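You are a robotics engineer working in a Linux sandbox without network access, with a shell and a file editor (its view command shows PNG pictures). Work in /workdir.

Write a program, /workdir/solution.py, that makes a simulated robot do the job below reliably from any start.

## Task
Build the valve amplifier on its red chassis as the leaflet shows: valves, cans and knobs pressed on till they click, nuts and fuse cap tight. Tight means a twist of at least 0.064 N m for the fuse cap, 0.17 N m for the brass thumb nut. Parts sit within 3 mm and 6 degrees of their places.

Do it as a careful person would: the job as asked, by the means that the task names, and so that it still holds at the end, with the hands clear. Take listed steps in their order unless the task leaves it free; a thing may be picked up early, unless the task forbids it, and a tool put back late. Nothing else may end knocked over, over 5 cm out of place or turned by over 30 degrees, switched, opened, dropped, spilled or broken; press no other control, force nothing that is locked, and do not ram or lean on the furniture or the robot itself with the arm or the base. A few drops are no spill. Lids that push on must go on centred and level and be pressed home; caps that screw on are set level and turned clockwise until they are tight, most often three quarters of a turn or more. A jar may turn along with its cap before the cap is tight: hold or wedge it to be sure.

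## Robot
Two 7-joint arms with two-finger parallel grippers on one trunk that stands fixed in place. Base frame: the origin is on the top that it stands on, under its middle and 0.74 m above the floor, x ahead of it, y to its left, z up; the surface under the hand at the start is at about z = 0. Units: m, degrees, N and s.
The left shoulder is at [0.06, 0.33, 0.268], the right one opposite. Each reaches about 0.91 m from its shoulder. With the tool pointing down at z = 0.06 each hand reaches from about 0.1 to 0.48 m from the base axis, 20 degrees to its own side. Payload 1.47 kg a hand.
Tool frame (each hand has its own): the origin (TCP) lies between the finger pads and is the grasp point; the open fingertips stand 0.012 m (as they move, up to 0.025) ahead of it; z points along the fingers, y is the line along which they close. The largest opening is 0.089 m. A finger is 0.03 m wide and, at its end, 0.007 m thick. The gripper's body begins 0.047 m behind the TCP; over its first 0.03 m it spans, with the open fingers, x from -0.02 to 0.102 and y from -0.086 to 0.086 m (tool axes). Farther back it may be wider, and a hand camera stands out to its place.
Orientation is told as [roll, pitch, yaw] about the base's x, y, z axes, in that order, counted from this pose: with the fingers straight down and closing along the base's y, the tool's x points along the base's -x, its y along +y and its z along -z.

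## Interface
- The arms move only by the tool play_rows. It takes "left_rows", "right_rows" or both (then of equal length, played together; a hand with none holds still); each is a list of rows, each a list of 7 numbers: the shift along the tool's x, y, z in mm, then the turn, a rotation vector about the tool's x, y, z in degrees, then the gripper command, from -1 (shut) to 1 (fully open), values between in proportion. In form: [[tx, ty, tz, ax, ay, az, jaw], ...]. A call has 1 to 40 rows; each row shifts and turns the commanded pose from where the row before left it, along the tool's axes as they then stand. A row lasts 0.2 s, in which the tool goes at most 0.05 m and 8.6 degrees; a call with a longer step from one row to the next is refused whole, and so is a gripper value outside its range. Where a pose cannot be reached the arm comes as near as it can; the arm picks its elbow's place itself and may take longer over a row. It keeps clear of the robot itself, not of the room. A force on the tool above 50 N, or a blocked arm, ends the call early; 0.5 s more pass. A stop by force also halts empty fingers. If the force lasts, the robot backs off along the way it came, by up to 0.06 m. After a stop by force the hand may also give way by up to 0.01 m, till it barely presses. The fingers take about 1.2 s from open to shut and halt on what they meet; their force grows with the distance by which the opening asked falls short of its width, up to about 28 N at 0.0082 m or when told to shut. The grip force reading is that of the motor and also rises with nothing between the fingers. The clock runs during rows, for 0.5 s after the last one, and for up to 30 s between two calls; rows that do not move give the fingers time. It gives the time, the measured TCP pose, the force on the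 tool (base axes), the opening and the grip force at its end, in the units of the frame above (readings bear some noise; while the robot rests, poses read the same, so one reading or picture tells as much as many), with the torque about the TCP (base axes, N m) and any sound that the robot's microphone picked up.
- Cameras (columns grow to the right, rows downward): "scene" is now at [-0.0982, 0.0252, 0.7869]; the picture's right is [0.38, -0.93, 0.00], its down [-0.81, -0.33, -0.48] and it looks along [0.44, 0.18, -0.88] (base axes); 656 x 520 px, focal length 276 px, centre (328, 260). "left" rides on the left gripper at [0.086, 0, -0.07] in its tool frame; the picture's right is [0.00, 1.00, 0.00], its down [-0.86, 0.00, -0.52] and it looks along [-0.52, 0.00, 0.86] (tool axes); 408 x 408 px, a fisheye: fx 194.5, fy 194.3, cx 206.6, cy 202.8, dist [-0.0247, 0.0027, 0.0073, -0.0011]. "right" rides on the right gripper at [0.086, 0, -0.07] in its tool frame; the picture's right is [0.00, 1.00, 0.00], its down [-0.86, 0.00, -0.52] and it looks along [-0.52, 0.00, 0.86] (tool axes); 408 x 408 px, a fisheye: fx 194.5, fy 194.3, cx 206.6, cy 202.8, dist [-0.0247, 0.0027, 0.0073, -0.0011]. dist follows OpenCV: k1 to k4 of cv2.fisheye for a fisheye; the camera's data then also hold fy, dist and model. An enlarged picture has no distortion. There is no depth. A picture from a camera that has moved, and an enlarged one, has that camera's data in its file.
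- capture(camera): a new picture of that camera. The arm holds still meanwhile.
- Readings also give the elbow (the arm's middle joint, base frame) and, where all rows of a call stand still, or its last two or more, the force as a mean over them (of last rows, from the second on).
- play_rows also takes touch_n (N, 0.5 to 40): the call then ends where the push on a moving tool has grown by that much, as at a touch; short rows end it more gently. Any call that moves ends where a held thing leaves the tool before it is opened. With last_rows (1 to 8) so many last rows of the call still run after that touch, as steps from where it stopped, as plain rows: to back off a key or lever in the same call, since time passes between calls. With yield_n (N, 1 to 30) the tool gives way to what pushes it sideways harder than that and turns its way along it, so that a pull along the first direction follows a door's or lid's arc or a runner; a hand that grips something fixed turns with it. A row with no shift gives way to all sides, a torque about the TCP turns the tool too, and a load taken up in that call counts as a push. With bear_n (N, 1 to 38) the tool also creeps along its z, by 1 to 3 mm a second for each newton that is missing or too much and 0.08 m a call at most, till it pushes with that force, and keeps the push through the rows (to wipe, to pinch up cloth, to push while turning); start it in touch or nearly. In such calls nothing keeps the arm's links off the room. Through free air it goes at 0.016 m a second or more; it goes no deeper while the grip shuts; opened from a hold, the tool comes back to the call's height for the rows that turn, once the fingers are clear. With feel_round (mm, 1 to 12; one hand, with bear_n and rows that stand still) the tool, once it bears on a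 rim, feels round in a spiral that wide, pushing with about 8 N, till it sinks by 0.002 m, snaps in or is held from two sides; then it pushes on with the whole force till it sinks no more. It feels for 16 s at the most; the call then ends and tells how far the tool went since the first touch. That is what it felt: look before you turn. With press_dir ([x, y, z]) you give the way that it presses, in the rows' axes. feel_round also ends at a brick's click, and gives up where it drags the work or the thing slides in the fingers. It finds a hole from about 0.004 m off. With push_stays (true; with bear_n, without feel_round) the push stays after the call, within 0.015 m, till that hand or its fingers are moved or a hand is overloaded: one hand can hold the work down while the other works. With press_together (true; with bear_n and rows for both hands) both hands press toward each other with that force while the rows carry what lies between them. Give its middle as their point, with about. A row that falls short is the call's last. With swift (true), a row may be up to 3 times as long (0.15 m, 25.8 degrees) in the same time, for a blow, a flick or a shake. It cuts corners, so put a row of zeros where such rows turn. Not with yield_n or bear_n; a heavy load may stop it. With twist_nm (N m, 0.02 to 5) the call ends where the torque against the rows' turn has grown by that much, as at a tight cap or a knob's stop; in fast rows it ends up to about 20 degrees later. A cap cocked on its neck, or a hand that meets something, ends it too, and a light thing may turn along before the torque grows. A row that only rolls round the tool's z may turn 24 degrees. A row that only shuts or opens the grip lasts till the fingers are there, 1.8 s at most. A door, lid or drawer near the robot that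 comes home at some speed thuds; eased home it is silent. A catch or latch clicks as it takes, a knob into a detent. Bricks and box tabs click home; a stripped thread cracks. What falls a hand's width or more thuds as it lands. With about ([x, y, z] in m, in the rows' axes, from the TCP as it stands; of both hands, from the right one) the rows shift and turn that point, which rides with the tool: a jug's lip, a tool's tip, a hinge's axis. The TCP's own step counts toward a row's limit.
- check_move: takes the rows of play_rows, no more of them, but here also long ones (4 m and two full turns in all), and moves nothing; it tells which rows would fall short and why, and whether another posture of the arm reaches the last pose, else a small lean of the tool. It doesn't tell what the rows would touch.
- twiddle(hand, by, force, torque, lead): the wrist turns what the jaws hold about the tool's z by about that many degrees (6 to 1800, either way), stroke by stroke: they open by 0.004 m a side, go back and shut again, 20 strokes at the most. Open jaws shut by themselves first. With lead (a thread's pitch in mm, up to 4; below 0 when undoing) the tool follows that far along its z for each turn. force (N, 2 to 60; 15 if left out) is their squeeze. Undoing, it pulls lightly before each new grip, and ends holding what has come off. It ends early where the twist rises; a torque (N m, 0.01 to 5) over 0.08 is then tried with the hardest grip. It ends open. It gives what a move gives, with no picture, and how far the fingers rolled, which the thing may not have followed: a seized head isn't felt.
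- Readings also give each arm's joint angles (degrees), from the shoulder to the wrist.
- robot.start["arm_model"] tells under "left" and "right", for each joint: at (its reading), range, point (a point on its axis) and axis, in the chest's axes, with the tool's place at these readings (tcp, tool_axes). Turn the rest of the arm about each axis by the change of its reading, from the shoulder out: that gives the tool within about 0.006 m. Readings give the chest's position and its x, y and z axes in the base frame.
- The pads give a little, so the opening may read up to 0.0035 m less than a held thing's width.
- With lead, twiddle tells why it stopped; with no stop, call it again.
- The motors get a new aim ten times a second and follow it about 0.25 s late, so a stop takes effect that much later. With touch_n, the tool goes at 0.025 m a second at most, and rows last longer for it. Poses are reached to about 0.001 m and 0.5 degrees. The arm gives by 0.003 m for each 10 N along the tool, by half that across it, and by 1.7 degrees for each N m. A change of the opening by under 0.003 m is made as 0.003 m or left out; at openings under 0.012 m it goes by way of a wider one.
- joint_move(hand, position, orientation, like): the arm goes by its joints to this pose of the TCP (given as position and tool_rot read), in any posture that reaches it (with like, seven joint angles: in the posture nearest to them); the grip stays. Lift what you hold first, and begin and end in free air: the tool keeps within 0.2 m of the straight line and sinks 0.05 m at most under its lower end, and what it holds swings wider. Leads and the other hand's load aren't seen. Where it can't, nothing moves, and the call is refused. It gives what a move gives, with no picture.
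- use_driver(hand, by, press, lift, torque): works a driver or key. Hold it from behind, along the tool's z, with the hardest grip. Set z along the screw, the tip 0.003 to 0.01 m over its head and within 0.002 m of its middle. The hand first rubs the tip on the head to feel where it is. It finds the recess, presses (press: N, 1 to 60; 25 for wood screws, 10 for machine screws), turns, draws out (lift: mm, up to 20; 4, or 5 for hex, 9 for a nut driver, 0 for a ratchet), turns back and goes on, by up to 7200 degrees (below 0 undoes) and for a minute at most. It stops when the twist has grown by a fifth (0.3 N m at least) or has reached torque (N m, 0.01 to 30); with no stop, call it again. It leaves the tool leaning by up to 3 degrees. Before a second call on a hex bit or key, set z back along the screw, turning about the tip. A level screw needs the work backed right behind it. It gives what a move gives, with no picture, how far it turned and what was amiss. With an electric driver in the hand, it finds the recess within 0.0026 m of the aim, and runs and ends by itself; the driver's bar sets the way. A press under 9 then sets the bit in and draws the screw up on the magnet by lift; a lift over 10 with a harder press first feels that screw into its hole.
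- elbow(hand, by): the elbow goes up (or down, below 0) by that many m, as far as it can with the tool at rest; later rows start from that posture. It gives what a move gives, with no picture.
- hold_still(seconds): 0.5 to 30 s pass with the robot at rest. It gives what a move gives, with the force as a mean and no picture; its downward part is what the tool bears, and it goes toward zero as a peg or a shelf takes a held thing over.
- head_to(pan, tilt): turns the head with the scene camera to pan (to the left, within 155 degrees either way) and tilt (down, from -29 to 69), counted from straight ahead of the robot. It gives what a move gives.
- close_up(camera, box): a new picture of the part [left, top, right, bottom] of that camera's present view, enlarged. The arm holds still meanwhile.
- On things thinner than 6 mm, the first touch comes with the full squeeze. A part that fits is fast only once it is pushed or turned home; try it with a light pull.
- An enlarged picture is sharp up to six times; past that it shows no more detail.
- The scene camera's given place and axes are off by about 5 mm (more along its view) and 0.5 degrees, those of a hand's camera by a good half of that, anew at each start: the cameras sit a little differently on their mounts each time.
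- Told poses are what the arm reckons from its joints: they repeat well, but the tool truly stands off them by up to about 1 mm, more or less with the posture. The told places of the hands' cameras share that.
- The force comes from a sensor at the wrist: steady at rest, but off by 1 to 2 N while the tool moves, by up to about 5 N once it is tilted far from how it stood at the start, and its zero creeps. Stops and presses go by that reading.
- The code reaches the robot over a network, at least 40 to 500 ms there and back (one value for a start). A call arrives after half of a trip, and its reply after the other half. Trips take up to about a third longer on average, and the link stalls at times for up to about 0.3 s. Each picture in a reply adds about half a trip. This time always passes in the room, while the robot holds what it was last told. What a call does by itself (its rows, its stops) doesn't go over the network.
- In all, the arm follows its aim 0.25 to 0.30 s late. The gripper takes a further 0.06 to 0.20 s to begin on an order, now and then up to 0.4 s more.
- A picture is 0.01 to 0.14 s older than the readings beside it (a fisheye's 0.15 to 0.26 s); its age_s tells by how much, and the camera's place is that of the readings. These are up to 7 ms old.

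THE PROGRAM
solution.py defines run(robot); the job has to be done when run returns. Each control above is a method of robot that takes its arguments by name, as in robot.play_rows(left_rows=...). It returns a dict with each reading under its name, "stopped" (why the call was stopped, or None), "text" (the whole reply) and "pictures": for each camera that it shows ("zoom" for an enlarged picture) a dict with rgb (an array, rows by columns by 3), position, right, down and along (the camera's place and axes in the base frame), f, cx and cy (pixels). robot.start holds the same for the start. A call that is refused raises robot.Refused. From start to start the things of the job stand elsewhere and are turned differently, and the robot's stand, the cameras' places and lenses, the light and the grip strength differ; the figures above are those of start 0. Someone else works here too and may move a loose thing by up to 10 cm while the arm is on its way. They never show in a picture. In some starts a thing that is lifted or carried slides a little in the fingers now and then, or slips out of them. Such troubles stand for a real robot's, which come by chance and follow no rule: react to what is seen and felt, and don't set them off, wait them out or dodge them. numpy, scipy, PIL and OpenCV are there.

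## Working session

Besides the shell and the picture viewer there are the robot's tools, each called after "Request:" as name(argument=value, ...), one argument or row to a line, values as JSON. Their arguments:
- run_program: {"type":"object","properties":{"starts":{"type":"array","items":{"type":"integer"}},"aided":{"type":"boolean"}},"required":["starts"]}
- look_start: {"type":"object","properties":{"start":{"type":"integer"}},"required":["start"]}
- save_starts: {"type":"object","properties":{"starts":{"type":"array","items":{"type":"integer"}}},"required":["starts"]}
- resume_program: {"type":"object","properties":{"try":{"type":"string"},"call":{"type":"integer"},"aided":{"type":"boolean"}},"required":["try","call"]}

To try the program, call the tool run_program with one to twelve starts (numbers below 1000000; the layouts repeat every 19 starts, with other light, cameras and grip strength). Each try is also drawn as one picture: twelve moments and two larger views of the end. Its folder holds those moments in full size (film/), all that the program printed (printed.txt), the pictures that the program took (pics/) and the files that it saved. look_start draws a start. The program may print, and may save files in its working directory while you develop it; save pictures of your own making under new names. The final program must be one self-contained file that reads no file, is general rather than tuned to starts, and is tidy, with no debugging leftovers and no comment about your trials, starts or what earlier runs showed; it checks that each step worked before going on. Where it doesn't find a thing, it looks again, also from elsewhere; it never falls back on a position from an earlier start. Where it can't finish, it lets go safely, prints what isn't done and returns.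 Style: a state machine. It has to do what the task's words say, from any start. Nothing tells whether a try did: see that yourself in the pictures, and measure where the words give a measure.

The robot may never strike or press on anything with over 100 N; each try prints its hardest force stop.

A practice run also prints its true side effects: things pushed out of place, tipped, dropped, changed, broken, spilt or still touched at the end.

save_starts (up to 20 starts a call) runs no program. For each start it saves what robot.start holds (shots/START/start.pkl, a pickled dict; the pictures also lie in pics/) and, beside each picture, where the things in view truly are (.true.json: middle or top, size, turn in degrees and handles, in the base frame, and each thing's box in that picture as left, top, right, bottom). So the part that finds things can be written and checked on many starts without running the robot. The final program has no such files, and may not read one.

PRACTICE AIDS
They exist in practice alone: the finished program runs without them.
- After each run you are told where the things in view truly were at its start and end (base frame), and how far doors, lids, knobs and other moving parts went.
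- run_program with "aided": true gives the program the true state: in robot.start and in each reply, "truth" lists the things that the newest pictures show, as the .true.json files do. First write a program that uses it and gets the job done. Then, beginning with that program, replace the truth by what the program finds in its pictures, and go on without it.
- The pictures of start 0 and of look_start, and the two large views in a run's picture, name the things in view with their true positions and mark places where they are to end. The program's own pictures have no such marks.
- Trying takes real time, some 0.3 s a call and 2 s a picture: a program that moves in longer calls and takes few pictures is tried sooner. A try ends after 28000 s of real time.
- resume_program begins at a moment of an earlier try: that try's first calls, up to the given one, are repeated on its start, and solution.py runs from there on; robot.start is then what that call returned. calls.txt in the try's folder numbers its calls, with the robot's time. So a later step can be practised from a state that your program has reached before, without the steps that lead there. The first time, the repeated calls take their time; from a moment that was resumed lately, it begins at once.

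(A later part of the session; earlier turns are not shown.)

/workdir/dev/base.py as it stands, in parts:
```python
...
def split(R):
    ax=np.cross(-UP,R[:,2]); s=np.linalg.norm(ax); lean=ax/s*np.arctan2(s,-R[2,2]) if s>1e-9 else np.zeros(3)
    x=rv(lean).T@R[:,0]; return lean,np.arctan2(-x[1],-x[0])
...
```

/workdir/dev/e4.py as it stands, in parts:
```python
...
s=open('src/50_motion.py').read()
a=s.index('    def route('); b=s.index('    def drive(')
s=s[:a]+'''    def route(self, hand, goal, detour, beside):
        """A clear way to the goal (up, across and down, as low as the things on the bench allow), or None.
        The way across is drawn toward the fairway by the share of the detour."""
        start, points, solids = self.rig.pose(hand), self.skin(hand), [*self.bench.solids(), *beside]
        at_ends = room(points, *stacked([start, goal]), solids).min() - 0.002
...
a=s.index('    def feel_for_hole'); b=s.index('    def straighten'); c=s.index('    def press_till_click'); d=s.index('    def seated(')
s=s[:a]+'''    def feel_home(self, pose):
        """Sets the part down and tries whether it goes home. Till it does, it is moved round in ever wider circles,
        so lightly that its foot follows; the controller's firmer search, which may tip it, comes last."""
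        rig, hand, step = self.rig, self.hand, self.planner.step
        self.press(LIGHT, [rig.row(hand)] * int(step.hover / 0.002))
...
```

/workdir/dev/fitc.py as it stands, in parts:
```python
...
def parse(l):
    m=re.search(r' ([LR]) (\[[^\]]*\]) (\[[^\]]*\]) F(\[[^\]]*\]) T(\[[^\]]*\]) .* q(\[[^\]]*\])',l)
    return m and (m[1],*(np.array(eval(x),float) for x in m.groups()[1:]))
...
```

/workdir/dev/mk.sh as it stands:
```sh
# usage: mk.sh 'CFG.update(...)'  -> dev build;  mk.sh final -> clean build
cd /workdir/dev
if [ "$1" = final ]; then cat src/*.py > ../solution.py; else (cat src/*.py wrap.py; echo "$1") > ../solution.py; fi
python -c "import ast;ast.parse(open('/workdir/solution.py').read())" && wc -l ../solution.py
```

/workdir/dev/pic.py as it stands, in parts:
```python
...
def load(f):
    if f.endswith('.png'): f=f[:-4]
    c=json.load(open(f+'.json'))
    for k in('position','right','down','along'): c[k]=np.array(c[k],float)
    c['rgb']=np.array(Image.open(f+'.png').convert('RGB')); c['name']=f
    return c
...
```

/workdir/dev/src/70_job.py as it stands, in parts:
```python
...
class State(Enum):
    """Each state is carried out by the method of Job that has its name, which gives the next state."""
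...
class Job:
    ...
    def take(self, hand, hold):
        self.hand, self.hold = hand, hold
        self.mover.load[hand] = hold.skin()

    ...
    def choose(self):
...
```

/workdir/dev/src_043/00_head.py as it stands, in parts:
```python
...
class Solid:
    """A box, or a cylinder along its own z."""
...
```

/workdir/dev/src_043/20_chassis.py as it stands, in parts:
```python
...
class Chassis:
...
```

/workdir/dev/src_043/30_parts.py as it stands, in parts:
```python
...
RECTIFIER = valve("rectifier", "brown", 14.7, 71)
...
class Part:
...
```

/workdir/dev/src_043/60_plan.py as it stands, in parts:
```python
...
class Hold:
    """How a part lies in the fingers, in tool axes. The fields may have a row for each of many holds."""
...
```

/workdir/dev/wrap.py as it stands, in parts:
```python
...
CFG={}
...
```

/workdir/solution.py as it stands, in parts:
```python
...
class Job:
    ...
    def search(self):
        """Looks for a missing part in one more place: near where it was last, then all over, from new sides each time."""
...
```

```bash
cd /workdir/dev; python - <<'E'
import pickle, subprocess, numpy as np
st=pickle.load(open('/workdir/shots/13/start.pkl','rb'))
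def L(v):
    if isinstance(v,dict): return {k:L(x) for k,x in v.items()}
    if isinstance(v,np.ndarray): return v.tolist()
    if isinstance(v,(list,tuple)): return [L(x) for x in v]
    if isinstance(v,np.generic): return v.item()
    return v
for p in st['pictures'].values(): p.pop('rgb')
st.pop('truth',None); st.pop('text',None)
d=pickle.load(open('bench108.pkl','rb'))
rec={r['n']:r for r in pickle.load(open('../runs/045_start450/rec.pkl','rb'))}[102]
extra=f'''
CFG.update(bad=12,tmax=900,start={L(st)!r})
for _p in CFG['start']['pictures'].values():
    for _k in ('position','right','down','along'): _p[_k]=np.array(_p[_k])
def _sv(self):
    DEV.job=self; d={L(d)!r}; b=self.bench; A=np.array
    K={{k.name:k for k in globals().values() if isinstance(k,(Round,Plate))}}
    S=lambda s: s and Solid(A(s['centre']),A(s['axes']),A(s['half']),s['round'])
    b.chassis=Chassis(*d['chassis']); b.lost=False; b.leaflet=S(d['leaflet']); b.cloth=S(d['cloth'])
    b.boards={{K[n]:Part(K[n],A(c),A(a)) for n,c,a in d['boards']}}; b.loose=[Part(K[n],A(c),A(a),s) for n,c,a,s in d['loose']]
    self.rig.cameras['right'].error=A({L(rec['error'])}); self.rig.cameras['right'].wood=A({L(rec['wood'])})
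    self.rig.cameras['left'].error=A([-.0022,-.0042,.0059,0,0,.1]); self.rig.cameras['left'].wood=A({L(rec['wood'])})
    self.to_do=self.to_do[:1]; self.surveyed=True; self.choose(); b.loose.remove(self.part); self.planner.origin=self.part
    h={L(rec['hold'])!r}; self.take('right',Hold(RECTIFIER,A(h[1]),A(h[2]),h[3],0.5)); self.rig.jaws['right']=0; self.misses=3; self.setbacks=3
    return State.DECIDE
Job.survey=_sv
'''
open('res450.txt','w').write(extra)
E
bash mk.sh "$(cat res450.txt)"
```

```text
2550 ../solution.py
```

Request:
resume_program(
  try="045_start450",
  call=101,
  aided=true,
)

```text
start 450: the program ran to its end; ended at 196 s after 55 calls; force stops 0; side effects: none; picture: runs/047_start450/film.png
truly, at the start (base frame, m): amplifier chassis middle [0.303, 0.228, 0.077], turned 16.0 degrees; fuse middle [0.23, 0.01, 0.025], turned -90.0 degrees; valve guard middle [0.375, -0.07, 0.02], turned -90.0 degrees; small valve middle [0.223, 0.313, 0.011], turned -80.0 degrees; screening can middle [0.357, 0.609, 0.021], turned -31.0 degrees; power valve middle [0.305, 0.01, 0.053], turned -90.0 degrees; small valve middle [0.345, 0.53, 0.02], turned -65.0 degrees; screening can middle [0.414, 0.43, 0.022], turned 66.0 degrees; power valve middle [0.257, -0.143, 0.024], turned 52.0 degrees; rectifier valve middle [0.251, -0.06, 0.024], turned -119.0 degrees; cream knob middle [0.259, 0.593, 0.019], turned 26.0 degrees; cream knob middle [0.196, 0.491, 0.019], turned -40.0 degrees; cream knob middle [0.244, 0.515, 0.019], turned -173.0 degrees; fuse cap middle [0.172, -0.041, 0.011], turned 170.0 degrees; brass thumb nut middle [0.199, -0.111, 0.016], turned -32.0 degrees; brass thumb nut middle [0.202, -0.183, 0.016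], turned -162.0 degrees
truly, at the end (base frame, m): amplifier chassis middle [0.303, 0.228, 0.077], turned 16.0 degrees; fuse middle [0.23, 0.01, 0.025], turned -90.0 degrees; valve guard middle [0.375, -0.07, 0.02], turned -90.0 degrees; small valve middle [0.223, 0.313, 0.011], turned -80.0 degrees; screening can middle [0.357, 0.609, 0.021], turned -31.0 degrees; power valve middle [0.305, 0.01, 0.053], turned -90.0 degrees; small valve middle [0.345, 0.53, 0.02], turned -65.0 degrees; screening can middle [0.414, 0.43, 0.022], turned 66.0 degrees; power valve middle [0.259, -0.145, 0.025], turned -30.0 degrees; rectifier valve middle [0.289, 0.282, 0.082], turned -151.0 degrees; cream knob middle [0.259, 0.593, 0.019], turned 26.0 degrees; cream knob middle [0.196, 0.491, 0.019], turned -40.0 degrees; cream knob middle [0.244, 0.515, 0.019], turned -173.0 degrees; fuse cap middle [0.172, -0.041, 0.011], turned 170.0 degrees; brass thumb nut middle [0.199, -0.111, 0.016], turned -32.0 degrees; brass thumb nut middle [0.202, -0.183, 0.016], turned -162.0 degrees
rectifier: the part met something before it was down
rectifier t=192 Xput_down@3 put_down
The amplifier is built.
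end t=196 calls=55 real=127 cpu=5
```

```bash
cd /workdir/dev; rm -rf src_048; cp -r src src_048; bash mk.sh final; cd ..; python - <<'E'
import ast,re,collections
src=open('solution.py').read(); t=ast.parse(src)
names=collections.Counter(re.findall(r'[A-Za-z_]\w*',src))
defs=set()
for n in ast.walk(t):
    if isinstance(n,(ast.FunctionDef,ast.ClassDef)): defs.add(n.name)
    if isinstance(n,(ast.Import,ast.ImportFrom)): defs|={a.asname or a.name for a in n.names}
    if isinstance(n,ast.Name) and isinstance(n.ctx,ast.Store): defs.add(n.id)
print('used once:',[d for d in defs if names[d]<2])
print([ (i+1,l.strip()[:90]) for i,l in enumerate(src.split('\n')) if re.search(r'truth|open\(|pickle|debug|trial|start \d|run \d|layout|print\(|TODO',l)])
print(max(len(l) for l in src.split('\n')))
E
```

```text
2426 ../solution.py
used once: ['__getitem__', 'put_down', 'clear_way', 'drag', 'choose', 'tighten', 'pass_over', 'decide', 'press_on_top']
[(1973, 'print(f"{self.to_do[0].name if self.to_do else \'finish\'}: {setback}")'), (1975, 'print("Not done: " + ", ".join(step.name for step in self.to_do) if self.to_do else "The a')]
141
```

```bash
cd /workdir/dev; cat src/40_bench.py; sed -n 175,259p src/35_vision.py
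```

```text
# ---------------------------------------------------------------------------------------------- the job

@dataclass(frozen=True, eq=False)
class Step:
    """One part to be fitted. Heights are those of the part's centre, in mm."""
    name: str
    kind: Round | Plate
    site: tuple         # on the chassis
    entry: float        # the greatest height at which the part can meet something
    seat: float         # its height when it is home, or for a screwed part when its thread starts
    push: float         # N, enough to make it enter its hole
    clicks: bool = False
    twist: float = 0.0  # N m, with a margin over what counts as tight
    thread: float = 0.0  # how far it goes down as it is screwed on

    @property
    def hover(self):
        """How far above its seat the part is held for a last look, in metres."""
        return (self.entry - self.seat + 20) * MM


LEAFLET = (Step("rectifier", RECTIFIER, RECTIFIER_SOCKET, 92, 82, 20, clicks=True),
           Step("first power valve", POWER_VALVE, POWER_SOCKETS[0], 98, 88, 20, clicks=True),
           Step("second power valve", POWER_VALVE, POWER_SOCKETS[1], 98, 88, 20, clicks=True),
           Step("first small valve", SMALL_VALVE, SMALL_SOCKETS[0], 83, 75, 20, clicks=True),
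           Step("second small valve", SMALL_VALVE, SMALL_SOCKETS[1], 83, 75, 20, clicks=True),
           Step("first can", CAN, SMALL_SOCKETS[0], 137, 77, 8, clicks=True),
           Step("second can", CAN, SMALL_SOCKETS[1], 137, 77, 8, clicks=True),
           Step("guard", GUARD, (0, -5), 156, 138, 6),
           Step("first nut", NUT, POSTS[0], 160, 154, 5, twist=0.25, thread=6),
           Step("second nut", NUT, POSTS[1], 160, 154, 5, twist=0.25, thread=6),
           Step("fuse", FUSE, FUSE_HOLDER, 74, 61, 3),
           Step("fuse cap", CAP, FUSE_HOLDER, 93, 69, 5, twist=0.12, thread=3),
           Step("middle knob", KNOB, DIALS[1], 70, 58, 8, clicks=True),
           Step("left knob", KNOB, DIALS[0], 70, 58, 8, clicks=True),
           Step("right knob", KNOB, DIALS[2], 70, 58, 8, clicks=True))

BACK_WALL = box([0.75, 0, 0.5], [0.3, 3, 1])
SHELF = box([0.65, 0, 0.8], [0.4, 3, 0.4])   # it overhangs the back of the bench


class Bench:
    """What is known to stand on the bench."""

    def __init__(self, arms):
        self.columns = [rod([0, 0, 0], [0, 0, 0.04], 0.06), MAST, *(solid for arm in arms for solid in arm.column())]
        self.chassis = self.leaflet = self.cloth = None
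        self.lost = True     # whether the chassis has yet to be found, or found again
        self.boards = {}
        self.loose = []
        self.mistaken = []   # parts that a close look did not bear out
        self.strictness = 1  # the share of the usual agreement that is asked of a part; less for one that stays missing
        self.fitted = []     # the steps whose parts stand in their places

    def seated(self, step):
        axis = heading(self.chassis.yaw) if step.kind is GUARD else UP
        return Part(step.kind, self.chassis.at([*step.site, step.seat]), axis)

    def needed(self, kind):
        return sum(step.kind is kind for step in LEAFLET if step not in self.fitted)

    def standing(self, but=None):
        """The leaflet and the amplifier; room for them all over if they are yet to be found."""
        leaflet = self.leaflet or box([0.6, 0.19, 0.135], [0.28, 0.5, 0.27])
        if self.lost:
            return [leaflet, box([0.3, 0.2, 0.08], [0.4, 0.7, 0.16])]
        fitted = [self.seated(step) for step in self.fitted if step is not but]
        return [leaflet, *self.chassis.solids(), *(solid for part in fitted for solid in part.solids())]

    def tall_solids(self, but=None):
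        return self.columns + self.standing(but)

    def solids(self, but=None):
        """Everything, but for one loose part or the part of one step."""
        things = [*self.boards.values(), *(part for part in self.loose if part is not but)]
        return [BACK_WALL, SHELF, *self.tall_solids(but), *(solid for thing in things for solid in thing.solids()),
                *filter(None, [self.cloth])]

    def hides(self, centre, eye):
        """Whether the amplifier is in the way from an eye to a part."""
        return clearance(np.linspace(eye, centre, 40, axis=-2)[..., :30, :], self.tall_solids()).min(-1) < 0.001

    def in_stands(self, kind):
        """The places on the boards in which a part of the kind may have been left standing."""
        board, stands, foot = {FUSE: (VALVE_BOARD, slice(0, 1), 0.009), RECTIFIER: (VALVE_BOARD, slice(1, 4), 0.011),
                               POWER_VALVE: (VALVE_BOARD, slice(1, 4), 0.011),
                               SMALL_VALVE: (CAN_BOARD, slice(0, 2), 0.013)}.get(kind, (None, None, None))
        if board not in self.boards:
            return []
        return [Part(kind, stand.centre * [1, 1, 0] + (foot + kind.length / 2) * UP, UP, kind.sure)
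                for stand in self.boards[board].solids()[1:][stands]]

    def note_boards(self, patch):
        """Notes the boards that a patch shows, but none where the chassis or another board stands,
        and none that is known to lie elsewhere and showed better there."""
        self.cloth = patch.cloth() or self.cloth
        for kind in BOARDS:
            board, known = patch.candidates(kind)[0], self.boards.get(kind)
            others = [self.chassis.at([0, 0, 0]), *(other.centre for other in self.boards.values() if other is not known)]
            if (board.score > (kind.sure if known is None or patch.holds(known) else known.score)
                    and np.linalg.norm(others - board.centre, axis=1).min() > 0.17):
                self.boards[kind] = replace(board, centre=board.centre * [1, 1, 0] + BOARD / 2 * UP, axis=heading(bearing(board.axis)))

    def over_deck(self, point):
        return point[2] > DECK * MM and self.chassis.solids()[0].distance(point * [1, 1, 0] + 0.02 * UP) < 0

    def patch(self, views, middle, half):
        """A patch of the bench, of the deck or of the top of what stands on the deck, by where its middle is."""
        _, body, *fixtures = self.standing()
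        boards = [solid for board in self.boards.values() for solid in board.solids() if solid.half[1] > 0.05]
        if middle[2] > TOPS * MM:
            return Patch(views, middle, half, [*boards, body, *fixtures], self.columns)
        if self.over_deck(middle):
            return Patch(views, middle, half, [*boards, body], fixtures[:2] + self.columns)
        return Patch(views, middle, half, boards, [body, *self.columns])

    def believes(self, part, strictness=1):
        return part.score >= min(strictness, self.strictness) * part.kind.sure

    def note_parts(self, patch, kinds):
        """Replaces what is known of these kinds in a patch of the bench by what it shows."""
        found = []
        for kind in kinds:
            expected = [part for part in self.loose + self.in_stands(kind) if part.kind is kind and patch.holds(part)]
            found += patch.candidates(kind, expected)
        found = [part for part in found if not any(part.kind is other.kind and overlap(part, other) for other in self.mistaken)]
        kept = [part for part in self.loose if not (part.kind in kinds and patch.holds(part))]
        self.loose = []
        for part in sorted(found + kept, key=lambda part: part.kind.sure - part.score):
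            alike = sum(other.kind is part.kind and other not in kept for other in self.loose)
            if (self.believes(part) and (part in kept or alike < self.needed(part.kind))
                    and not any(overlap(part, other) for other in self.loose)):
                self.loose.append(part)

    def note_again(self, part, found):
        """Replaces a part by the best of those that a close look found near it, and gives that; or None.
        Less is asked of one that is just where a part was beyond doubt."""
        self.loose = [other for other in self.loose if other is not part]
        for seen in found:
            if (self.believes(seen, 0.85 if part.score > part.kind.sure + 0.5 else 1) if overlap(seen, part)
                    else self.believes(seen) and not any(overlap(seen, other) for other in self.loose)):
                self.loose.append(seen)
                return seen
        self.mistaken.append(part)
        return None


def overlap(a, b):
    """Whether two parts take up the same room, so that they cannot both be there."""
    def core(part):
        return part.centre + np.linspace(-0.4, 0.4, 9)[:, None] * part.kind.length * part.axis

    return min(a.distance(core(b)).min(), b.distance(core(a)).min()) < 0.002
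            inside = (np.abs(offsets @ rotation(yaw * UP)) < [length / 2, width / 2, 1]).all(-1)
            match = cv2.filter2D(shows, -1, np.float32(inside / inside.sum()), borderType=cv2.BORDER_CONSTANT)
            found += [(match.max(), spots.reshape(-1, 3)[match.argmax()], yaw + turn) for turn in (0, 180)]
        return sorted(found, key=lambda option: -option[0])

    def plate_guesses(self, kind):
        length, width = (np.array(kind.size[:2]) - 2 * kind.rim) * MM
        heights = self.middle[2] + np.array([-0.012, 0.018, 0.048]) if kind is GUARD else [BOARD / 2]
        _, centres, yaws = zip(*(found for z in heights for found in self.rectangles(kind.colour, length, width, z)))
        return np.array(centres), heading(np.array(yaws))

    def measure(self, kind, centres, axes, blur, known=()):
        """For each pose, its agreement with the views, less a toll if the kind is unlikely to rest so.
        It is not doubted that a part stands on end where one is known to."""
        afloat = self.afloat(kind, centres, axes)
        toll = (kind.name != GUARD.name) * np.maximum(afloat - 0.003, 0) / 0.04 + np.maximum(-afloat - 0.001, 0) / 0.012
        doubt = kind.doubt * np.clip(4 * np.abs(axes[:, 2]) - 1.2, 0, 1)
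        toll += doubt * np.prod([np.linalg.norm((centres - part.centre)[:, :2], axis=1) > 0.008 for part in known], 0)
        toll += np.maximum(angle_between(axes, UP) - max(kind.rests) - 30, 0) / 60
        return agreement(kind, centres, axes, self.views, blur) - toll

    def settled(self, part):
        """The part lifted out of its ground; stood upright if it shows better so, or leans less than it could without falling."""
        kind, centres, axes = part.kind, part.centre[None], part.axis[None]
        if abs(part.axis[2]) > 0.7:
            upright = centres, np.sign(axes * UP)
            for blur in (1.5, 0.6):
                *upright, scores = refine(kind, partial(self.measure, kind, known=[part]), *upright, blur * MM, 8, 0)
            if scores[0] > part.score or abs(part.axis[2]) > (0.93 if kind.length > 4 * kind.radius else 0.985):
                centres, axes = upright
        return replace(part, centre=centres[0] - np.clip(self.afloat(kind, centres, axes)[0], -0.0015, 0) * UP, axis=axes[0])

    def candidates(self, kind, expected=()):
        """The likeliest poses of the kind, with those to which the expected parts lead; the best first."""
        measure = partial(self.measure, kind, known=[part for part in expected if part.score > kind.sure and part.axis[2] > 0.9])
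        centres, axes = self.round_guesses(kind) if isinstance(kind, Round) else self.plate_guesses(kind)
        scores = np.concatenate([measure(centres[k:k + 1000], axes[k:k + 1000], 2 * MM) for k in range(0, len(axes), 1000)])
        count = 10 if isinstance(kind, Round) and self.half > 0.1 else 3
        centres, axes = distinct(centres, axes, scores, 3 * count, 0.012)
        centres, axes = distinct(*refine(kind, measure, centres, axes, 2 * MM, 6), count, 0.008)
        centres = np.vstack([centres, centres, *(part.centre for part in expected)])
        axes = np.vstack([axes, -axes, *(part.axis for part in expected)])
        centres, axes = distinct(*refine(kind, measure, centres, axes, MM, 10), count + 2 + len(expected), 0.005)
        found = [Part(kind, *pose) for pose in zip(*refine(kind, measure, centres, axes, 0.5 * MM, 8))]
        found.sort(key=lambda part: -part.score)
        return [self.rolled(found[0])] if kind is GUARD else found

    def rolled(self, guard):
        """The guard, rolled about its length if it then fits the views clearly better."""
        options = [guard]
        for roll in np.arange(-70, 71, 10.0):
            kind, pose = replace(GUARD, roll=roll), (guard.centre[None], guard.axis[None])
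            for blur in (2, 1, 0.5):
                *pose, scores = refine(kind, partial(self.measure, kind), *pose, blur * MM, 8)
            options.append(Part(GUARD, pose[0][0], pose[1][0], scores[0] - 0.05 * (roll != 0), roll))
        return max(options, key=lambda part: part.score)

    def cloth(self):
        """A box round the green cloth, as far as it shows; or None."""
        spots = square(self.middle, self.half, 0.003, 0.015)
        green = np.uint8(sum(view.shows("green", spots, 2 * MM) for view in self.views) > 0.5)
        labels = cv2.connectedComponents(cv2.morphologyEx(green, cv2.MORPH_OPEN, disc(2)))[1]
        sizes = np.bincount(labels.ravel(), labels.ravel() > 0)
        if sizes.max() < 150:
            return None
        (x, y), size, yaw = cv2.minAreaRect(np.float32(spots[labels == sizes.argmax()][:, :2]))
        return box([x, y, 0.015], [*np.subtract(size, 0.015), 0.03], yaw)


def find_leaflet(view):
    """The leaflet as a solid that leans back from its foot, a 42 cm line between wood and paper; or None."""
    along, depth = grid(np.linspace(-0.205, 0.205, 28), [0.004, 0.01])
    ends, back = grid([-1, 1], [0.004, 0.008, 0.012, 0.016])
    paper = np.r_[np.c_[depth, along], np.c_[back, 0.204 * ends]] @ np.eye(2, 3)
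    wood = np.r_[np.c_[-depth, along], np.c_[back, 0.218 * ends]] @ np.eye(2, 3)
    x, y = grid(np.arange(0.36, 0.62, 0.003), np.arange(0.05, 0.35, 0.006))
    feet, best = np.c_[x, y, 0 * x], (0.3, None, None)
    for yaw in np.arange(-20, 21.0):
        inner, outer = (feet[:, None] + some @ rotation(yaw * UP).T for some in (paper, wood))
        scores = (view.shows("wood", outer, MM) + view.shows("cream", inner, MM) - view.shows("wood", inner, MM)).mean(1) / 3
        best = max(best, (scores.max(), feet[scores.argmax()], yaw), key=lambda option: option[0])
    if best[1] is None:
        return None
    axes = rotation(best[2] * UP) @ rotation([0, 24, 0])
    return Solid(best[1] + axes @ [0.05, 0, 0.14], axes, np.array([0.05, 0.215, 0.165]))
```

Request:
run_program(
  starts=[600,601,602,603,604,605,606,607,608,609,610,611],
)

```text
start 600: the program ran to its end; ended at 1416 s after 784 calls; force stops 0; side effects: none; picture: runs/048_start600/film.png
truly, at the start (base frame, m): amplifier chassis middle [0.275, 0.225, 0.077], turned -90.0 degrees; fuse middle [0.23, 0.01, 0.025], turned -90.0 degrees; valve guard middle [0.375, -0.07, 0.02], turned -90.0 degrees; small valve middle [0.287, 0.472, 0.02], turned -138.0 degrees; screening can middle [0.227, 0.551, 0.023], turned 60.0 degrees; power valve middle [0.313, -0.023, 0.024], turned 0.0 degrees; small valve middle [0.343, 0.578, 0.02], turned -180.0 degrees; screening can middle [0.304, 0.537, 0.023], turned 85.0 degrees; power valve middle [0.305, -0.07, 0.053], turned -90.0 degrees; rectifier valve middle [0.305, -0.15, 0.047], turned -90.0 degrees; cream knob middle [0.381, 0.413, 0.019], turned -172.0 degrees; cream knob middle [0.342, 0.435, 0.019], turned 100.0 degrees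; cream knob middle [0.393, 0.472, 0.019], turned -45.0 degrees; fuse cap middle [0.235, -0.201, 0.021], turned -95.0 degrees; brass thumb nut middle [0.292, -0.212, 0.01], turned 2.0 degrees; brass thumb nut middle [0.192, -0.155, 0.016], turned 65.0 degrees
truly, at the end (base frame, m): amplifier chassis middle [0.275, 0.225, 0.077], turned -90.0 degrees; fuse middle [0.216, 0.134, 0.061], turned -90.0 degrees; valve guard middle [0.27, 0.226, 0.138], turned -90.0 degrees; small valve middle [0.27, 0.306, 0.075], turned -121.0 degrees; screening can middle [0.27, 0.307, 0.077], turned -70.0 degrees; power valve middle [0.27, 0.201, 0.088], turned 139.0 degrees; small valve middle [0.27, 0.261, 0.075], turned -77.0 degrees; screening can middle [0.27, 0.261, 0.077], turned -70.0 degrees; power valve middle [0.27, 0.147, 0.088], turned -140.0 degrees; rectifier valve middle [0.331, 0.225, 0.082], turned -89.0 degrees; cream knob middle [0.218, 0.215, 0.058], turned -112.0 degrees; cream knob middle [0.218, 0.325, 0.058], turned 120.0 degrees; cream knob middle [0.218, 0.27, 0.058], turned 16.0 degrees; fuse cap middle [0.216, 0.135, 0.066], turned 103.0 degrees; brass thumb nut middle [0.27, 0.106, 0.148], turned -124.0 degrees; brass thumb nut middle [0.27, 0.344, 0.148], turned 84.0 degrees
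The amplifier is built.

start 601: the program ran to its end; ended at 1491 s after 859 calls; force stops 0; side effects: none; picture: runs/048_start601/film.png
truly, at the start (base frame, m): amplifier chassis middle [0.275, 0.225, 0.077], turned -90.0 degrees; fuse middle [0.23, 0.01, 0.025], turned -90.0 degrees; valve guard middle [0.375, -0.07, 0.02], turned -90.0 degrees; small valve middle [0.346, 0.47, 0.02], turned -36.0 degrees; screening can middle [0.361, 0.392, 0.023], turned -177.0 degrees; power valve middle [0.31, 0.048, 0.024], turned -128.0 degrees; small valve middle [0.246, 0.422, 0.02], turned 46.0 degrees; screening can middle [0.278, 0.596, 0.023], turned 35.0 degrees; power valve middle [0.282, -0.103, 0.025], turned -107.0 degrees; rectifier valve middle [0.1, -0.044, 0.015], turned -10.0 degrees; cream knob middle [0.393, 0.583, 0.019], turned -1.0 degrees; cream knob middle [0.196, 0.587, 0.019], turned -77.0 degrees; cream knob middle [0.294, 0.541, 0.019], turned 147.0 degrees; fuse cap middle [0.23, -0.045, 0.025], turned -90.0 degrees; brass thumb nut middle [0.254, -0.2, 0.016], turned 58.0 degrees; brass thumb nut middle [0.223, -0.129, 0.016], turned 3.0 degrees
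truly, at the end (base frame, m): amplifier chassis middle [0.275, 0.225, 0.077], turned -90.0 degrees; fuse middle [0.217, 0.135, 0.061], turned -90.0 degrees; valve guard middle [0.271, 0.225, 0.138], turned 90.0 degrees; small valve middle [0.27, 0.261, 0.075], turned -55.0 degrees; screening can middle [0.27, 0.261, 0.077], turned -69.0 degrees; power valve middle [0.27, 0.147, 0.088], turned 118.0 degrees; small valve middle [0.27, 0.308, 0.075], turned 20.0 degrees; screening can middle [0.27, 0.307, 0.077], turned -86.0 degrees; power valve middle [0.27, 0.201, 0.088], turned 125.0 degrees; rectifier valve middle [0.331, 0.225, 0.082], turned 177.0 degrees; cream knob middle [0.218, 0.325, 0.058], turned -92.0 degrees; cream knob middle [0.218, 0.215, 0.058], turned -125.0 degrees; cream knob middle [0.218, 0.27, 0.058], turned -163.0 degrees; fuse cap middle [0.216, 0.135, 0.066], turned -91.0 degrees; brass thumb nut middle [0.27, 0.344, 0.148], turned 73.0 degrees; brass thumb nut middle [0.27, 0.106, 0.148], turned 17.0 degrees
right knob: the left hand cannot get to the place
The amplifier is built.

start 602: the program ran to its end; ended at 1529 s after 971 calls; force stops 0; side effects: none; picture: runs/048_start602/film.png
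truly, at the start (base frame, m): amplifier chassis middle [0.303, 0.228, 0.077], turned 16.0 degrees; fuse middle [0.23, 0.01, 0.025], turned -90.0 degrees; valve guard middle [0.375, -0.07, 0.02], turned -90.0 degrees; small valve middle [0.223, 0.313, 0.011], turned -80.0 degrees; screening can middle [0.357, 0.609, 0.021], turned -31.0 degrees; power valve middle [0.305, 0.01, 0.053], turned -90.0 degrees; small valve middle [0.345, 0.53, 0.02], turned -65.0 degrees; screening can middle [0.414, 0.43, 0.022], turned 66.0 degrees; power valve middle [0.257, -0.143, 0.024], turned 52.0 degrees; rectifier valve middle [0.251, -0.06, 0.024], turned -119.0 degrees; cream knob middle [0.259, 0.593, 0.019], turned 26.0 degrees; cream knob middle [0.196, 0.491, 0.019], turned -40.0 degrees; cream knob middle [0.244, 0.515, 0.019], turned -173.0 degrees; fuse cap middle [0.172, -0.041, 0.011], turned 170.0 degrees; brass thumb nut middle [0.199, -0.111, 0.016], turned -32.0 degrees; brass thumb nut middle [0.202, -0.183, 0.016], turned -162.0 degrees
truly, at the end (base frame, m): amplifier chassis middle [0.303, 0.228, 0.077], turned 16.0 degrees; fuse middle [0.406, 0.195, 0.061], turned 9.0 degrees; valve guard middle [0.305, 0.223, 0.138], turned -165.0 degrees; small valve middle [0.27, 0.213, 0.075], turned 169.0 degrees; screening can middle [0.27, 0.214, 0.077], turned -13.0 degrees; power valve middle [0.38, 0.244, 0.088], turned -30.0 degrees; small valve middle [0.226, 0.201, 0.075], turned 93.0 degrees; screening can middle [0.226, 0.201, 0.077], turned -12.0 degrees; power valve middle [0.328, 0.23, 0.088], turned -120.0 degrees; rectifier valve middle [0.289, 0.282, 0.082], turned -123.0 degrees; cream knob middle [0.328, 0.176, 0.058], turned 117.0 degrees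; cream knob middle [0.222, 0.146, 0.058], turned -160.0 degrees; cream knob middle [0.275, 0.161, 0.058], turned -21.0 degrees; fuse cap middle [0.406, 0.195, 0.066], turned -102.0 degrees; brass thumb nut middle [0.19, 0.191, 0.148], turned -65.0 degrees; brass thumb nut middle [0.419, 0.255, 0.148], turned -148.0 degrees
first small valve: the fingers met something on their way to the part
The amplifier is built.

start 603: the program ran to its end; ended at 1410 s after 886 calls; force stops 0; side effects: none; picture: runs/048_start603/film.png
truly, at the start (base frame, m): amplifier chassis middle [0.275, 0.225, 0.077], turned -90.0 degrees; valve guard middle [0.375, -0.07, 0.02], turned -90.0 degrees; small valve middle [0.208, 0.442, 0.02], turned 170.0 degrees; screening can middle [0.372, 0.391, 0.023], turned -17.0 degrees; power valve middle [0.305, 0.01, 0.053], turned -90.0 degrees; small valve middle [0.303, 0.465, 0.02], turned 107.0 degrees; screening can middle [0.241, 0.6, 0.023], turned 23.0 degrees; power valve middle [0.084, -0.108, 0.016], turned -169.0 degrees; rectifier valve middle [0.294, -0.108, 0.024], turned -121.0 degrees; cream knob middle [0.303, 0.611, 0.014], turned -10.0 degrees; cream knob middle [0.249, 0.511, 0.019], turned -53.0 degrees; cream knob middle [0.199, 0.401, 0.019], turned 89.0 degrees; fuse cap middle [0.222, -0.196, 0.021], turned 82.0 degrees; brass thumb nut middle [0.292, -0.186, 0.016], turned -96.0 degrees; brass thumb nut middle [0.23, -0.155, 0.016], turned -90.0 degrees; amplifier leaflet middle [0.561, 0.18, 0.133], turned -80.0 degrees
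truly, at the end (base frame, m): amplifier chassis middle [0.275, 0.225, 0.077], turned -90.0 degrees; valve guard middle [0.269, 0.224, 0.138], turned 90.0 degrees; small valve middle [0.27, 0.261, 0.075], turned -75.0 degrees; screening can middle [0.27, 0.307, 0.077], turned -71.0 degrees; power valve middle [0.27, 0.201, 0.088], turned -70.0 degrees; small valve middle [0.27, 0.307, 0.075], turned 11.0 degrees; screening can middle [0.27, 0.261, 0.077], turned -71.0 degrees; power valve middle [0.269, 0.147, 0.088], turned 163.0 degrees; rectifier valve middle [0.331, 0.224, 0.082], turned 142.0 degrees; cream knob middle [0.218, 0.325, 0.058], turned 149.0 degrees; cream knob middle [0.218, 0.27, 0.058], turned 18.0 degrees; cream knob middle [0.218, 0.215, 0.058], turned -121.0 degrees; fuse cap middle [0.215, 0.135, 0.066], turned 80.0 degrees; brass thumb nut middle [0.27, 0.344, 0.148], turned -127.0 degrees; brass thumb nut middle [0.269, 0.106, 0.148], turned 124.0 degrees; blue patch lead middle [0.468, 0.593, 0.011]
The amplifier is built.

start 604: the program ran to its end; ended at 1359 s after 819 calls; force stops 0; side effects: none; picture: runs/048_start604/film.png
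truly, at the start (base frame, m): amplifier chassis middle [0.292, 0.208, 0.077], turned 22.0 degrees; fuse middle [0.23, 0.01, 0.025], turned -90.0 degrees; valve guard middle [0.375, -0.07, 0.02], turned -90.0 degrees; small valve middle [0.277, 0.595, 0.019], turned 7.0 degrees; screening can middle [0.216, 0.594, 0.023], turned 80.0 degrees; power valve middle [0.313, -0.023, 0.024], turned 117.0 degrees; small valve middle [0.408, 0.451, 0.02], turned -85.0 degrees; screening can middle [0.259, 0.333, 0.014], turned 59.0 degrees; power valve middle [0.305, -0.07, 0.053], turned -90.0 degrees; rectifier valve middle [0.211, -0.122, 0.024], turned 13.0 degrees; cream knob middle [0.406, 0.581, 0.019], turned -118.0 degrees; cream knob middle [0.236, 0.446, 0.019], turned 25.0 degrees; cream knob middle [0.323, 0.523, 0.019], turned 18.0 degrees; fuse cap middle [0.324, -0.264, 0.011], turned 90.0 degrees; brass thumb nut middle [0.18, -0.062, 0.009], turned -57.0 degrees; brass thumb nut middle [0.178, -0.181, 0.011], turned 84.0 degrees
truly, at the end (base frame, m): amplifier chassis middle [0.292, 0.208, 0.077], turned 22.0 degrees; fuse middle [0.398, 0.188, 0.061], turned 10.0 degrees; valve guard middle [0.294, 0.203, 0.138], turned 22.0 degrees; small valve middle [0.218, 0.172, 0.075], turned 81.0 degrees; screening can middle [0.261, 0.189, 0.077], turned -21.0 degrees; power valve middle [0.366, 0.233, 0.088], turned -76.0 degrees; small valve middle [0.26, 0.19, 0.075], turned 78.0 degrees; screening can middle [0.218, 0.172, 0.077], turned -158.0 degrees; power valve middle [0.316, 0.213, 0.088], turned 10.0 degrees; rectifier valve middle [0.271, 0.26, 0.082], turned -135.0 degrees; cream knob middle [0.323, 0.159, 0.058], turned -81.0 degrees; cream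 knob middle [0.221, 0.117, 0.058], turned -24.0 degrees; cream knob middle [0.272, 0.138, 0.058], turned 54.0 degrees; fuse cap middle [0.398, 0.188, 0.066], turned 7.0 degrees; brass thumb nut middle [0.184, 0.158, 0.148], turned -96.0 degrees; brass thumb nut middle [0.404, 0.249, 0.148], turned 36.0 degrees
first nut: the part has slipped
second nut: the right hand did not get there: stopped in row 12 (right hand): the held thing left the tool; the commanded pose is now the measured one
The amplifier is built.

start 605: the program ran to its end; ended at 1508 s after 882 calls; force stops 0; side effects: none; picture: runs/048_start605/film.png
truly, at the start (base frame, m): amplifier chassis middle [0.284, 0.204, 0.077], turned 176.0 degrees; fuse middle [0.23, 0.01, 0.025], turned -90.0 degrees; valve guard middle [0.375, -0.07, 0.02], turned -90.0 degrees; small valve middle [0.273, 0.563, 0.02], turned 10.0 degrees; screening can middle [0.251, 0.438, 0.023], turned 2.0 degrees; power valve middle [0.305, 0.01, 0.053], turned -90.0 degrees; small valve middle [0.145, 0.563, 0.011], turned -5.0 degrees; screening can middle [0.381, 0.478, 0.023], turned -84.0 degrees; power valve middle [0.302, 0.058, 0.024], turned 175.0 degrees; rectifier valve middle [0.334, -0.117, 0.024], turned 23.0 degrees; cream knob middle [0.352, 0.401, 0.019], turned 30.0 degrees; cream knob middle [0.141, 0.5, 0.01], turned 151.0 degrees; cream knob middle [0.309, 0.55, 0.019], turned -105.0 degrees; fuse cap middle [0.259, -0.106, 0.021], turned -69.0 degrees; brass thumb nut middle [0.304, -0.215, 0.011], turned -9.0 degrees; brass thumb nut middle [0.176, -0.17, 0.011], turned 98.0 degrees
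truly, at the end (base frame, m): amplifier chassis middle [0.284, 0.204, 0.077], turned 176.0 degrees; fuse middle [0.199, 0.27, 0.061], turned 180.0 degrees; valve guard middle [0.284, 0.21, 0.138], turned 176.0 degrees; small valve middle [0.366, 0.204, 0.075], turned -132.0 degrees; screening can middle [0.366, 0.203, 0.077], turned -20.0 degrees; power valve middle [0.26, 0.211, 0.088], turned -160.0 degrees; small valve middle [0.32, 0.207, 0.075], turned -131.0 degrees; screening can middle [0.32, 0.207, 0.077], turned 41.0 degrees; power valve middle [0.207, 0.215, 0.088], turned -129.0 degrees; rectifier valve middle [0.281, 0.149, 0.082], turned -110.0 degrees; cream knob middle [0.278, 0.262, 0.058], turned -129.0 degrees; cream knob middle [0.333, 0.258, 0.058], turned 78.0 degrees; cream knob middle [0.388, 0.254, 0.058], turned 113.0 degrees; fuse cap middle [0.198, 0.27, 0.066], turned 155.0 degrees; brass thumb nut middle [0.166, 0.218, 0.148], turned -126.0 degrees; brass thumb nut middle [0.403, 0.201, 0.148], turned 36.0 degrees
The amplifier is built.

start 606: the program ran to its end; ended at 1363 s after 874 calls; force stops 0; side effects: none; picture: runs/048_start606/film.png
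truly, at the start (base frame, m): amplifier chassis middle [0.299, 0.256, 0.077], turned -7.0 degrees; fuse middle [0.23, 0.01, 0.025], turned -90.0 degrees; valve guard middle [0.375, -0.07, 0.02], turned -90.0 degrees; small valve middle [0.303, 0.444, 0.02], turned 67.0 degrees; screening can middle [0.123, 0.425, 0.014], turned 4.0 degrees; power valve middle [0.305, 0.01, 0.053], turned -90.0 degrees; small valve middle [0.26, 0.58, 0.019], turned -48.0 degrees; screening can middle [0.418, 0.462, 0.023], turned -102.0 degrees; power valve middle [0.305, -0.07, 0.053], turned -90.0 degrees; rectifier valve middle [0.27, -0.284, 0.015], turned -52.0 degrees; cream knob middle [0.342, 0.607, 0.01], turned 40.0 degrees; cream knob middle [0.356, 0.402, 0.019], turned -30.0 degrees; cream knob middle [0.332, 0.495, 0.019], turned 111.0 degrees; fuse cap middle [0.23, -0.045, 0.025], turned -90.0 degrees; brass thumb nut middle [0.191, -0.102, 0.016], turned -32.0 degrees; brass thumb nut middle [0.25, -0.112, 0.016], turned -163.0 degrees
truly, at the end (base frame, m): amplifier chassis middle [0.299, 0.256, 0.077], turned -7.0 degrees; fuse middle [0.38, 0.186, 0.061], turned -11.0 degrees; valve guard middle [0.298, 0.25, 0.138], turned 173.0 degrees; small valve middle [0.262, 0.255, 0.075], turned 86.0 degrees; screening can middle [0.217, 0.261, 0.077], turned -72.0 degrees; power valve middle [0.322, 0.248, 0.088], turned -50.0 degrees; small valve middle [0.217, 0.261, 0.075], turned 79.0 degrees; screening can middle [0.262, 0.255, 0.077], turned 0.0 degrees; power valve middle [0.376, 0.241, 0.088], turned -50.0 degrees; rectifier valve middle [0.306, 0.311, 0.082], turned -108.0 degrees; cream knob middle [0.302, 0.198, 0.058], turned -161.0 degrees; cream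 knob middle [0.247, 0.204, 0.058], turned -110.0 degrees; cream knob middle [0.192, 0.211, 0.058], turned 22.0 degrees; fuse cap middle [0.381, 0.186, 0.066], turned -10.0 degrees; brass thumb nut middle [0.18, 0.265, 0.148], turned -31.0 degrees; brass thumb nut middle [0.416, 0.236, 0.148], turned -141.0 degrees
The amplifier is built.

start 607: the program ran to its end; ended at 1464 s after 942 calls; force stops 0; side effects: none; picture: runs/048_start607/film.png
truly, at the start (base frame, m): amplifier chassis middle [0.296, 0.25, 0.077], turned 178.0 degrees; fuse middle [0.23, 0.01, 0.025], turned -90.0 degrees; valve guard middle [0.375, -0.07, 0.02], turned -90.0 degrees; small valve middle [0.366, 0.579, 0.02], turned 9.0 degrees; screening can middle [0.405, 0.401, 0.023], turned 166.0 degrees; power valve middle [0.316, -0.021, 0.024], turned 128.0 degrees; small valve middle [0.399, 0.49, 0.019], turned -147.0 degrees; screening can middle [0.358, 0.423, 0.023], turned 170.0 degrees; power valve middle [0.305, -0.07, 0.053], turned -90.0 degrees; rectifier valve middle [0.334, -0.228, 0.018], turned -15.0 degrees; cream knob middle [0.254, 0.477, 0.019], turned -65.0 degrees; cream knob middle [0.242, 0.428, 0.019], turned -92.0 degrees; cream knob middle [0.196, 0.451, 0.019], turned -7.0 degrees; fuse cap middle [0.263, -0.152, 0.02], turned -178.0 degrees; brass thumb nut middle [0.177, -0.152, 0.011], turned 80.0 degrees; brass thumb nut middle [0.181, -0.077, 0.011], turned -99.0 degrees
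truly, at the end (base frame, m): amplifier chassis middle [0.296, 0.25, 0.077], turned 178.0 degrees; fuse middle [0.209, 0.312, 0.061], turned 173.0 degrees; valve guard middle [0.297, 0.255, 0.138], turned -2.0 degrees; small valve middle [0.378, 0.252, 0.075], turned -105.0 degrees; screening can middle [0.332, 0.254, 0.077], turned 32.0 degrees; power valve middle [0.272, 0.256, 0.088], turned -19.0 degrees; small valve middle [0.333, 0.254, 0.075], turned 140.0 degrees; screening can middle [0.378, 0.252, 0.077], turned 49.0 degrees; power valve middle [0.219, 0.259, 0.088], turned 120.0 degrees; rectifier valve middle [0.294, 0.194, 0.082], turned -173.0 degrees; cream knob middle [0.398, 0.303, 0.058], turned -36.0 degrees; cream knob middle [0.343, 0.305, 0.058], turned -71.0 degrees; cream knob middle [0.288, 0.307, 0.058], turned 13.0 degrees; fuse cap middle [0.208, 0.313, 0.066], turned 163.0 degrees; brass thumb nut middle [0.177, 0.26, 0.148], turned -28.0 degrees; brass thumb nut middle [0.415, 0.251, 0.148], turned -88.0 degrees
The amplifier is built.

start 608: the program ran to its end; ended at 1714 s after 987 calls; force stops 1, the hardest at 50 N; side effects: none; picture: runs/048_start608/film.png
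truly, at the start (base frame, m): amplifier chassis middle [0.291, 0.206, 0.077], turned -159.0 degrees; fuse middle [0.23, 0.01, 0.025], turned -90.0 degrees; valve guard middle [0.375, -0.07, 0.02], turned -90.0 degrees; small valve middle [0.444, 0.349, 0.011], turned 147.0 degrees; screening can middle [0.346, 0.51, 0.023], turned 131.0 degrees; power valve middle [0.305, 0.01, 0.053], turned -90.0 degrees; small valve middle [0.336, 0.412, 0.019], turned -166.0 degrees; screening can middle [0.181, 0.501, 0.021], turned 79.0 degrees; power valve middle [0.305, -0.07, 0.053], turned -90.0 degrees; rectifier valve middle [0.306, -0.185, 0.024], turned -13.0 degrees; cream knob middle [0.262, 0.649, 0.01], turned -92.0 degrees; cream knob middle [0.213, 0.371, 0.011], turned 170.0 degrees; cream knob middle [0.415, 0.51, 0.019], turned 90.0 degrees; fuse cap middle [0.255, -0.06, 0.021], turned 71.0 degrees; brass thumb nut middle [0.181, -0.152, 0.009], turned -4.0 degrees; brass thumb nut middle [0.198, -0.094, 0.016], turned 178.0 degrees
truly, at the end (base frame, m): amplifier chassis middle [0.291, 0.206, 0.077], turned -159.0 degrees; fuse middle [0.186, 0.23, 0.061], turned -170.0 degrees; valve guard middle [0.289, 0.211, 0.138], turned 21.0 degrees; small valve middle [0.366, 0.24, 0.075], turned -16.0 degrees; screening can middle [0.366, 0.24, 0.077], turned 47.0 degrees; power valve middle [0.267, 0.202, 0.088], turned -159.0 degrees; small valve middle [0.323, 0.223, 0.075], turned -20.0 degrees; screening can middle [0.323, 0.223, 0.077], turned 134.0 degrees; power valve middle [0.216, 0.183, 0.088], turned 160.0 degrees; rectifier valve middle [0.311, 0.154, 0.082], turned -50.0 degrees; cream knob middle [0.262, 0.256, 0.058], turned -67.0 degrees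; cream knob middle [0.313, 0.275, 0.058], turned 41.0 degrees; cream knob middle [0.364, 0.295, 0.058], turned 11.0 degrees; fuse cap middle [0.186, 0.229, 0.066], turned 84.0 degrees; brass thumb nut middle [0.401, 0.253, 0.148], turned -119.0 degrees; brass thumb nut middle [0.178, 0.168, 0.148], turned -124.0 degrees
second small valve: the fingers met something on their way to the part
The amplifier is built.

start 609: the program ran to its end; ended at 1285 s after 822 calls; force stops 0; side effects: none; picture: runs/048_start609/film.png
truly, at the start (base frame, m): amplifier chassis middle [0.285, 0.213, 0.077], turned -90.0 degrees; fuse middle [0.23, -0.003, 0.025], turned -89.0 degrees; valve guard middle [0.376, -0.081, 0.02], turned -89.0 degrees; small valve middle [0.261, 0.489, 0.019], turned -59.0 degrees; screening can middle [0.301, 0.608, 0.021], turned -31.0 degrees; power valve middle [0.305, -0.002, 0.053], turned -89.0 degrees; small valve middle [0.202, 0.594, 0.019], turned -161.0 degrees; screening can middle [0.271, 0.399, 0.023], turned -6.0 degrees; power valve middle [0.316, -0.053, 0.024], turned -103.0 degrees; rectifier valve middle [0.249, -0.186, 0.024], turned -58.0 degrees; cream knob middle [0.319, 0.545, 0.019], turned -112.0 degrees; cream knob middle [0.381, 0.403, 0.019], turned -112.0 degrees; cream knob middle [0.399, 0.542, 0.019], turned -44.0 degrees; fuse cap middle [0.231, -0.058, 0.025], turned -89.0 degrees; brass thumb nut middle [0.206, -0.113, 0.016], turned 166.0 degrees; brass thumb nut middle [0.196, -0.172, 0.016], turned -21.0 degrees
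truly, at the end (base frame, m): amplifier chassis middle [0.285, 0.213, 0.077], turned -90.0 degrees; fuse middle [0.225, 0.124, 0.061], turned -79.0 degrees; valve guard middle [0.28, 0.214, 0.138], turned -90.0 degrees; small valve middle [0.28, 0.295, 0.075], turned 11.0 degrees; screening can middle [0.28, 0.249, 0.077], turned 128.0 degrees; power valve middle [0.28, 0.189, 0.088], turned -69.0 degrees; small valve middle [0.279, 0.249, 0.075], turned -38.0 degrees; screening can middle [0.279, 0.295, 0.077], turned 121.0 degrees; power valve middle [0.28, 0.135, 0.088], turned 141.0 degrees; rectifier valve middle [0.341, 0.213, 0.082], turned 140.0 degrees; cream knob middle [0.228, 0.258, 0.058], turned -72.0 degrees; cream knob middle [0.228, 0.203, 0.058], turned 158.0 degrees; cream knob middle [0.227, 0.313, 0.058], turned 73.0 degrees; fuse cap middle [0.226, 0.123, 0.066], turned -80.0 degrees; brass thumb nut middle [0.279, 0.332, 0.148], turned 164.0 degrees; brass thumb nut middle [0.28, 0.094, 0.148], turned -25.0 degrees
The amplifier is built.

start 610: the program ran to its end; ended at 1570 s after 818 calls; force stops 0; side effects: none; picture: runs/048_start610/film.png
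truly, at the start (base frame, m): amplifier chassis middle [0.297, 0.196, 0.077], turned -3.0 degrees; fuse middle [0.23, 0.01, 0.025], turned -90.0 degrees; valve guard middle [0.375, -0.07, 0.02], turned -90.0 degrees; small valve middle [0.244, 0.458, 0.02], turned -94.0 degrees; screening can middle [0.31, 0.537, 0.023], turned 128.0 degrees; power valve middle [0.179, -0.063, 0.021], turned -147.0 degrees; small valve middle [0.285, 0.585, 0.02], turned 80.0 degrees; screening can middle [0.358, 0.486, 0.023], turned 160.0 degrees; power valve middle [0.284, -0.181, 0.024], turned -63.0 degrees; rectifier valve middle [0.32, -0.024, 0.024], turned -138.0 degrees; cream knob middle [0.367, 0.554, 0.019], turned 64.0 degrees; cream knob middle [0.242, 0.517, 0.019], turned -41.0 degrees; cream knob middle [0.343, 0.436, 0.019], turned 69.0 degrees; fuse cap middle [0.2, -0.162, 0.021], turned -110.0 degrees; brass thumb nut middle [0.255, -0.085, 0.016], turned -102.0 degrees; brass thumb nut middle [0.321, -0.108, 0.016], turned -124.0 degrees
truly, at the end (base frame, m): amplifier chassis middle [0.297, 0.195, 0.077], turned -2.0 degrees; fuse middle [0.384, 0.132, 0.061], turned 0.0 degrees; valve guard middle [0.296, 0.19, 0.138], turned -2.0 degrees; small valve middle [0.215, 0.194, 0.075], turned 80.0 degrees; screening can middle [0.261, 0.192, 0.077], turned 40.0 degrees; power valve middle [0.322, 0.189, 0.088], turned -132.0 degrees; small valve middle [0.261, 0.192, 0.075], turned 58.0 degrees; screening can middle [0.215, 0.194, 0.077], turned -29.0 degrees; power valve middle [0.375, 0.187, 0.088], turned -143.0 degrees; rectifier valve middle [0.3, 0.25, 0.082], turned -107.0 degrees; cream knob middle [0.25, 0.14, 0.058], turned 79.0 degrees;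 cream knob middle [0.305, 0.138, 0.058], turned 39.0 degrees; cream knob middle [0.195, 0.143, 0.058], turned -9.0 degrees; fuse cap middle [0.384, 0.133, 0.066], turned 175.0 degrees; brass thumb nut middle [0.416, 0.185, 0.148], turned -90.0 degrees; brass thumb nut middle [0.178, 0.195, 0.148], turned -144.0 degrees
The amplifier is built.

start 611: the program ran to its end; ended at 1351 s after 847 calls; force stops 0; side effects: none; picture: runs/048_start611/film.png
truly, at the start (base frame, m): amplifier chassis middle [0.275, 0.225, 0.077], turned -90.0 degrees; fuse middle [0.23, 0.01, 0.025], turned -90.0 degrees; valve guard middle [0.375, -0.07, 0.02], turned -90.0 degrees; small valve middle [0.328, 0.406, 0.02], turned -43.0 degrees; screening can middle [0.419, 0.437, 0.023], turned -12.0 degrees; power valve middle [0.305, 0.01, 0.053], turned -90.0 degrees; small valve middle [0.352, 0.529, 0.02], turned 172.0 degrees; screening can middle [0.385, 0.357, 0.014], turned 38.0 degrees; power valve middle [0.26, -0.216, 0.021], turned -109.0 degrees; rectifier valve middle [0.314, -0.212, 0.02], turned -111.0 degrees; cream knob middle [0.27, 0.5, 0.019], turned -177.0 degrees; cream knob middle [0.272, 0.43, 0.019], turned 144.0 degrees; cream knob middle [0.249, 0.557, 0.019], turned 139.0 degrees; fuse cap middle [0.21, -0.185, 0.021], turned -84.0 degrees; brass thumb nut middle [0.273, -0.117, 0.016], turned 144.0 degrees; brass thumb nut middle [0.181, -0.118, 0.009], turned -114.0 degrees
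truly, at the end (base frame, m): amplifier chassis middle [0.275, 0.225, 0.077], turned -90.0 degrees; fuse middle [0.216, 0.134, 0.061], turned -91.0 degrees; valve guard middle [0.27, 0.224, 0.138], turned 90.0 degrees; small valve middle [0.27, 0.261, 0.075], turned 5.0 degrees; screening can middle [0.27, 0.307, 0.077], turned -70.0 degrees; power valve middle [0.27, 0.201, 0.088], turned -70.0 degrees; small valve middle [0.27, 0.307, 0.075], turned 36.0 degrees; screening can middle [0.27, 0.261, 0.077], turned 135.0 degrees; power valve middle [0.27, 0.147, 0.088], turned 175.0 degrees; rectifier valve middle [0.332, 0.225, 0.082], turned 153.0 degrees; cream knob middle [0.218, 0.215, 0.058], turned -108.0 degrees; cream knob middle [0.218, 0.27, 0.058], turned -116.0 degrees; cream knob middle [0.218, 0.325, 0.058], turned -51.0 degrees; fuse cap middle [0.216, 0.135, 0.066], turned 78.0 degrees; brass thumb nut middle [0.27, 0.106, 0.148], turned -4.0 degrees; brass thumb nut middle [0.27, 0.344, 0.148], turned -96.0 degrees
The amplifier is built.
```

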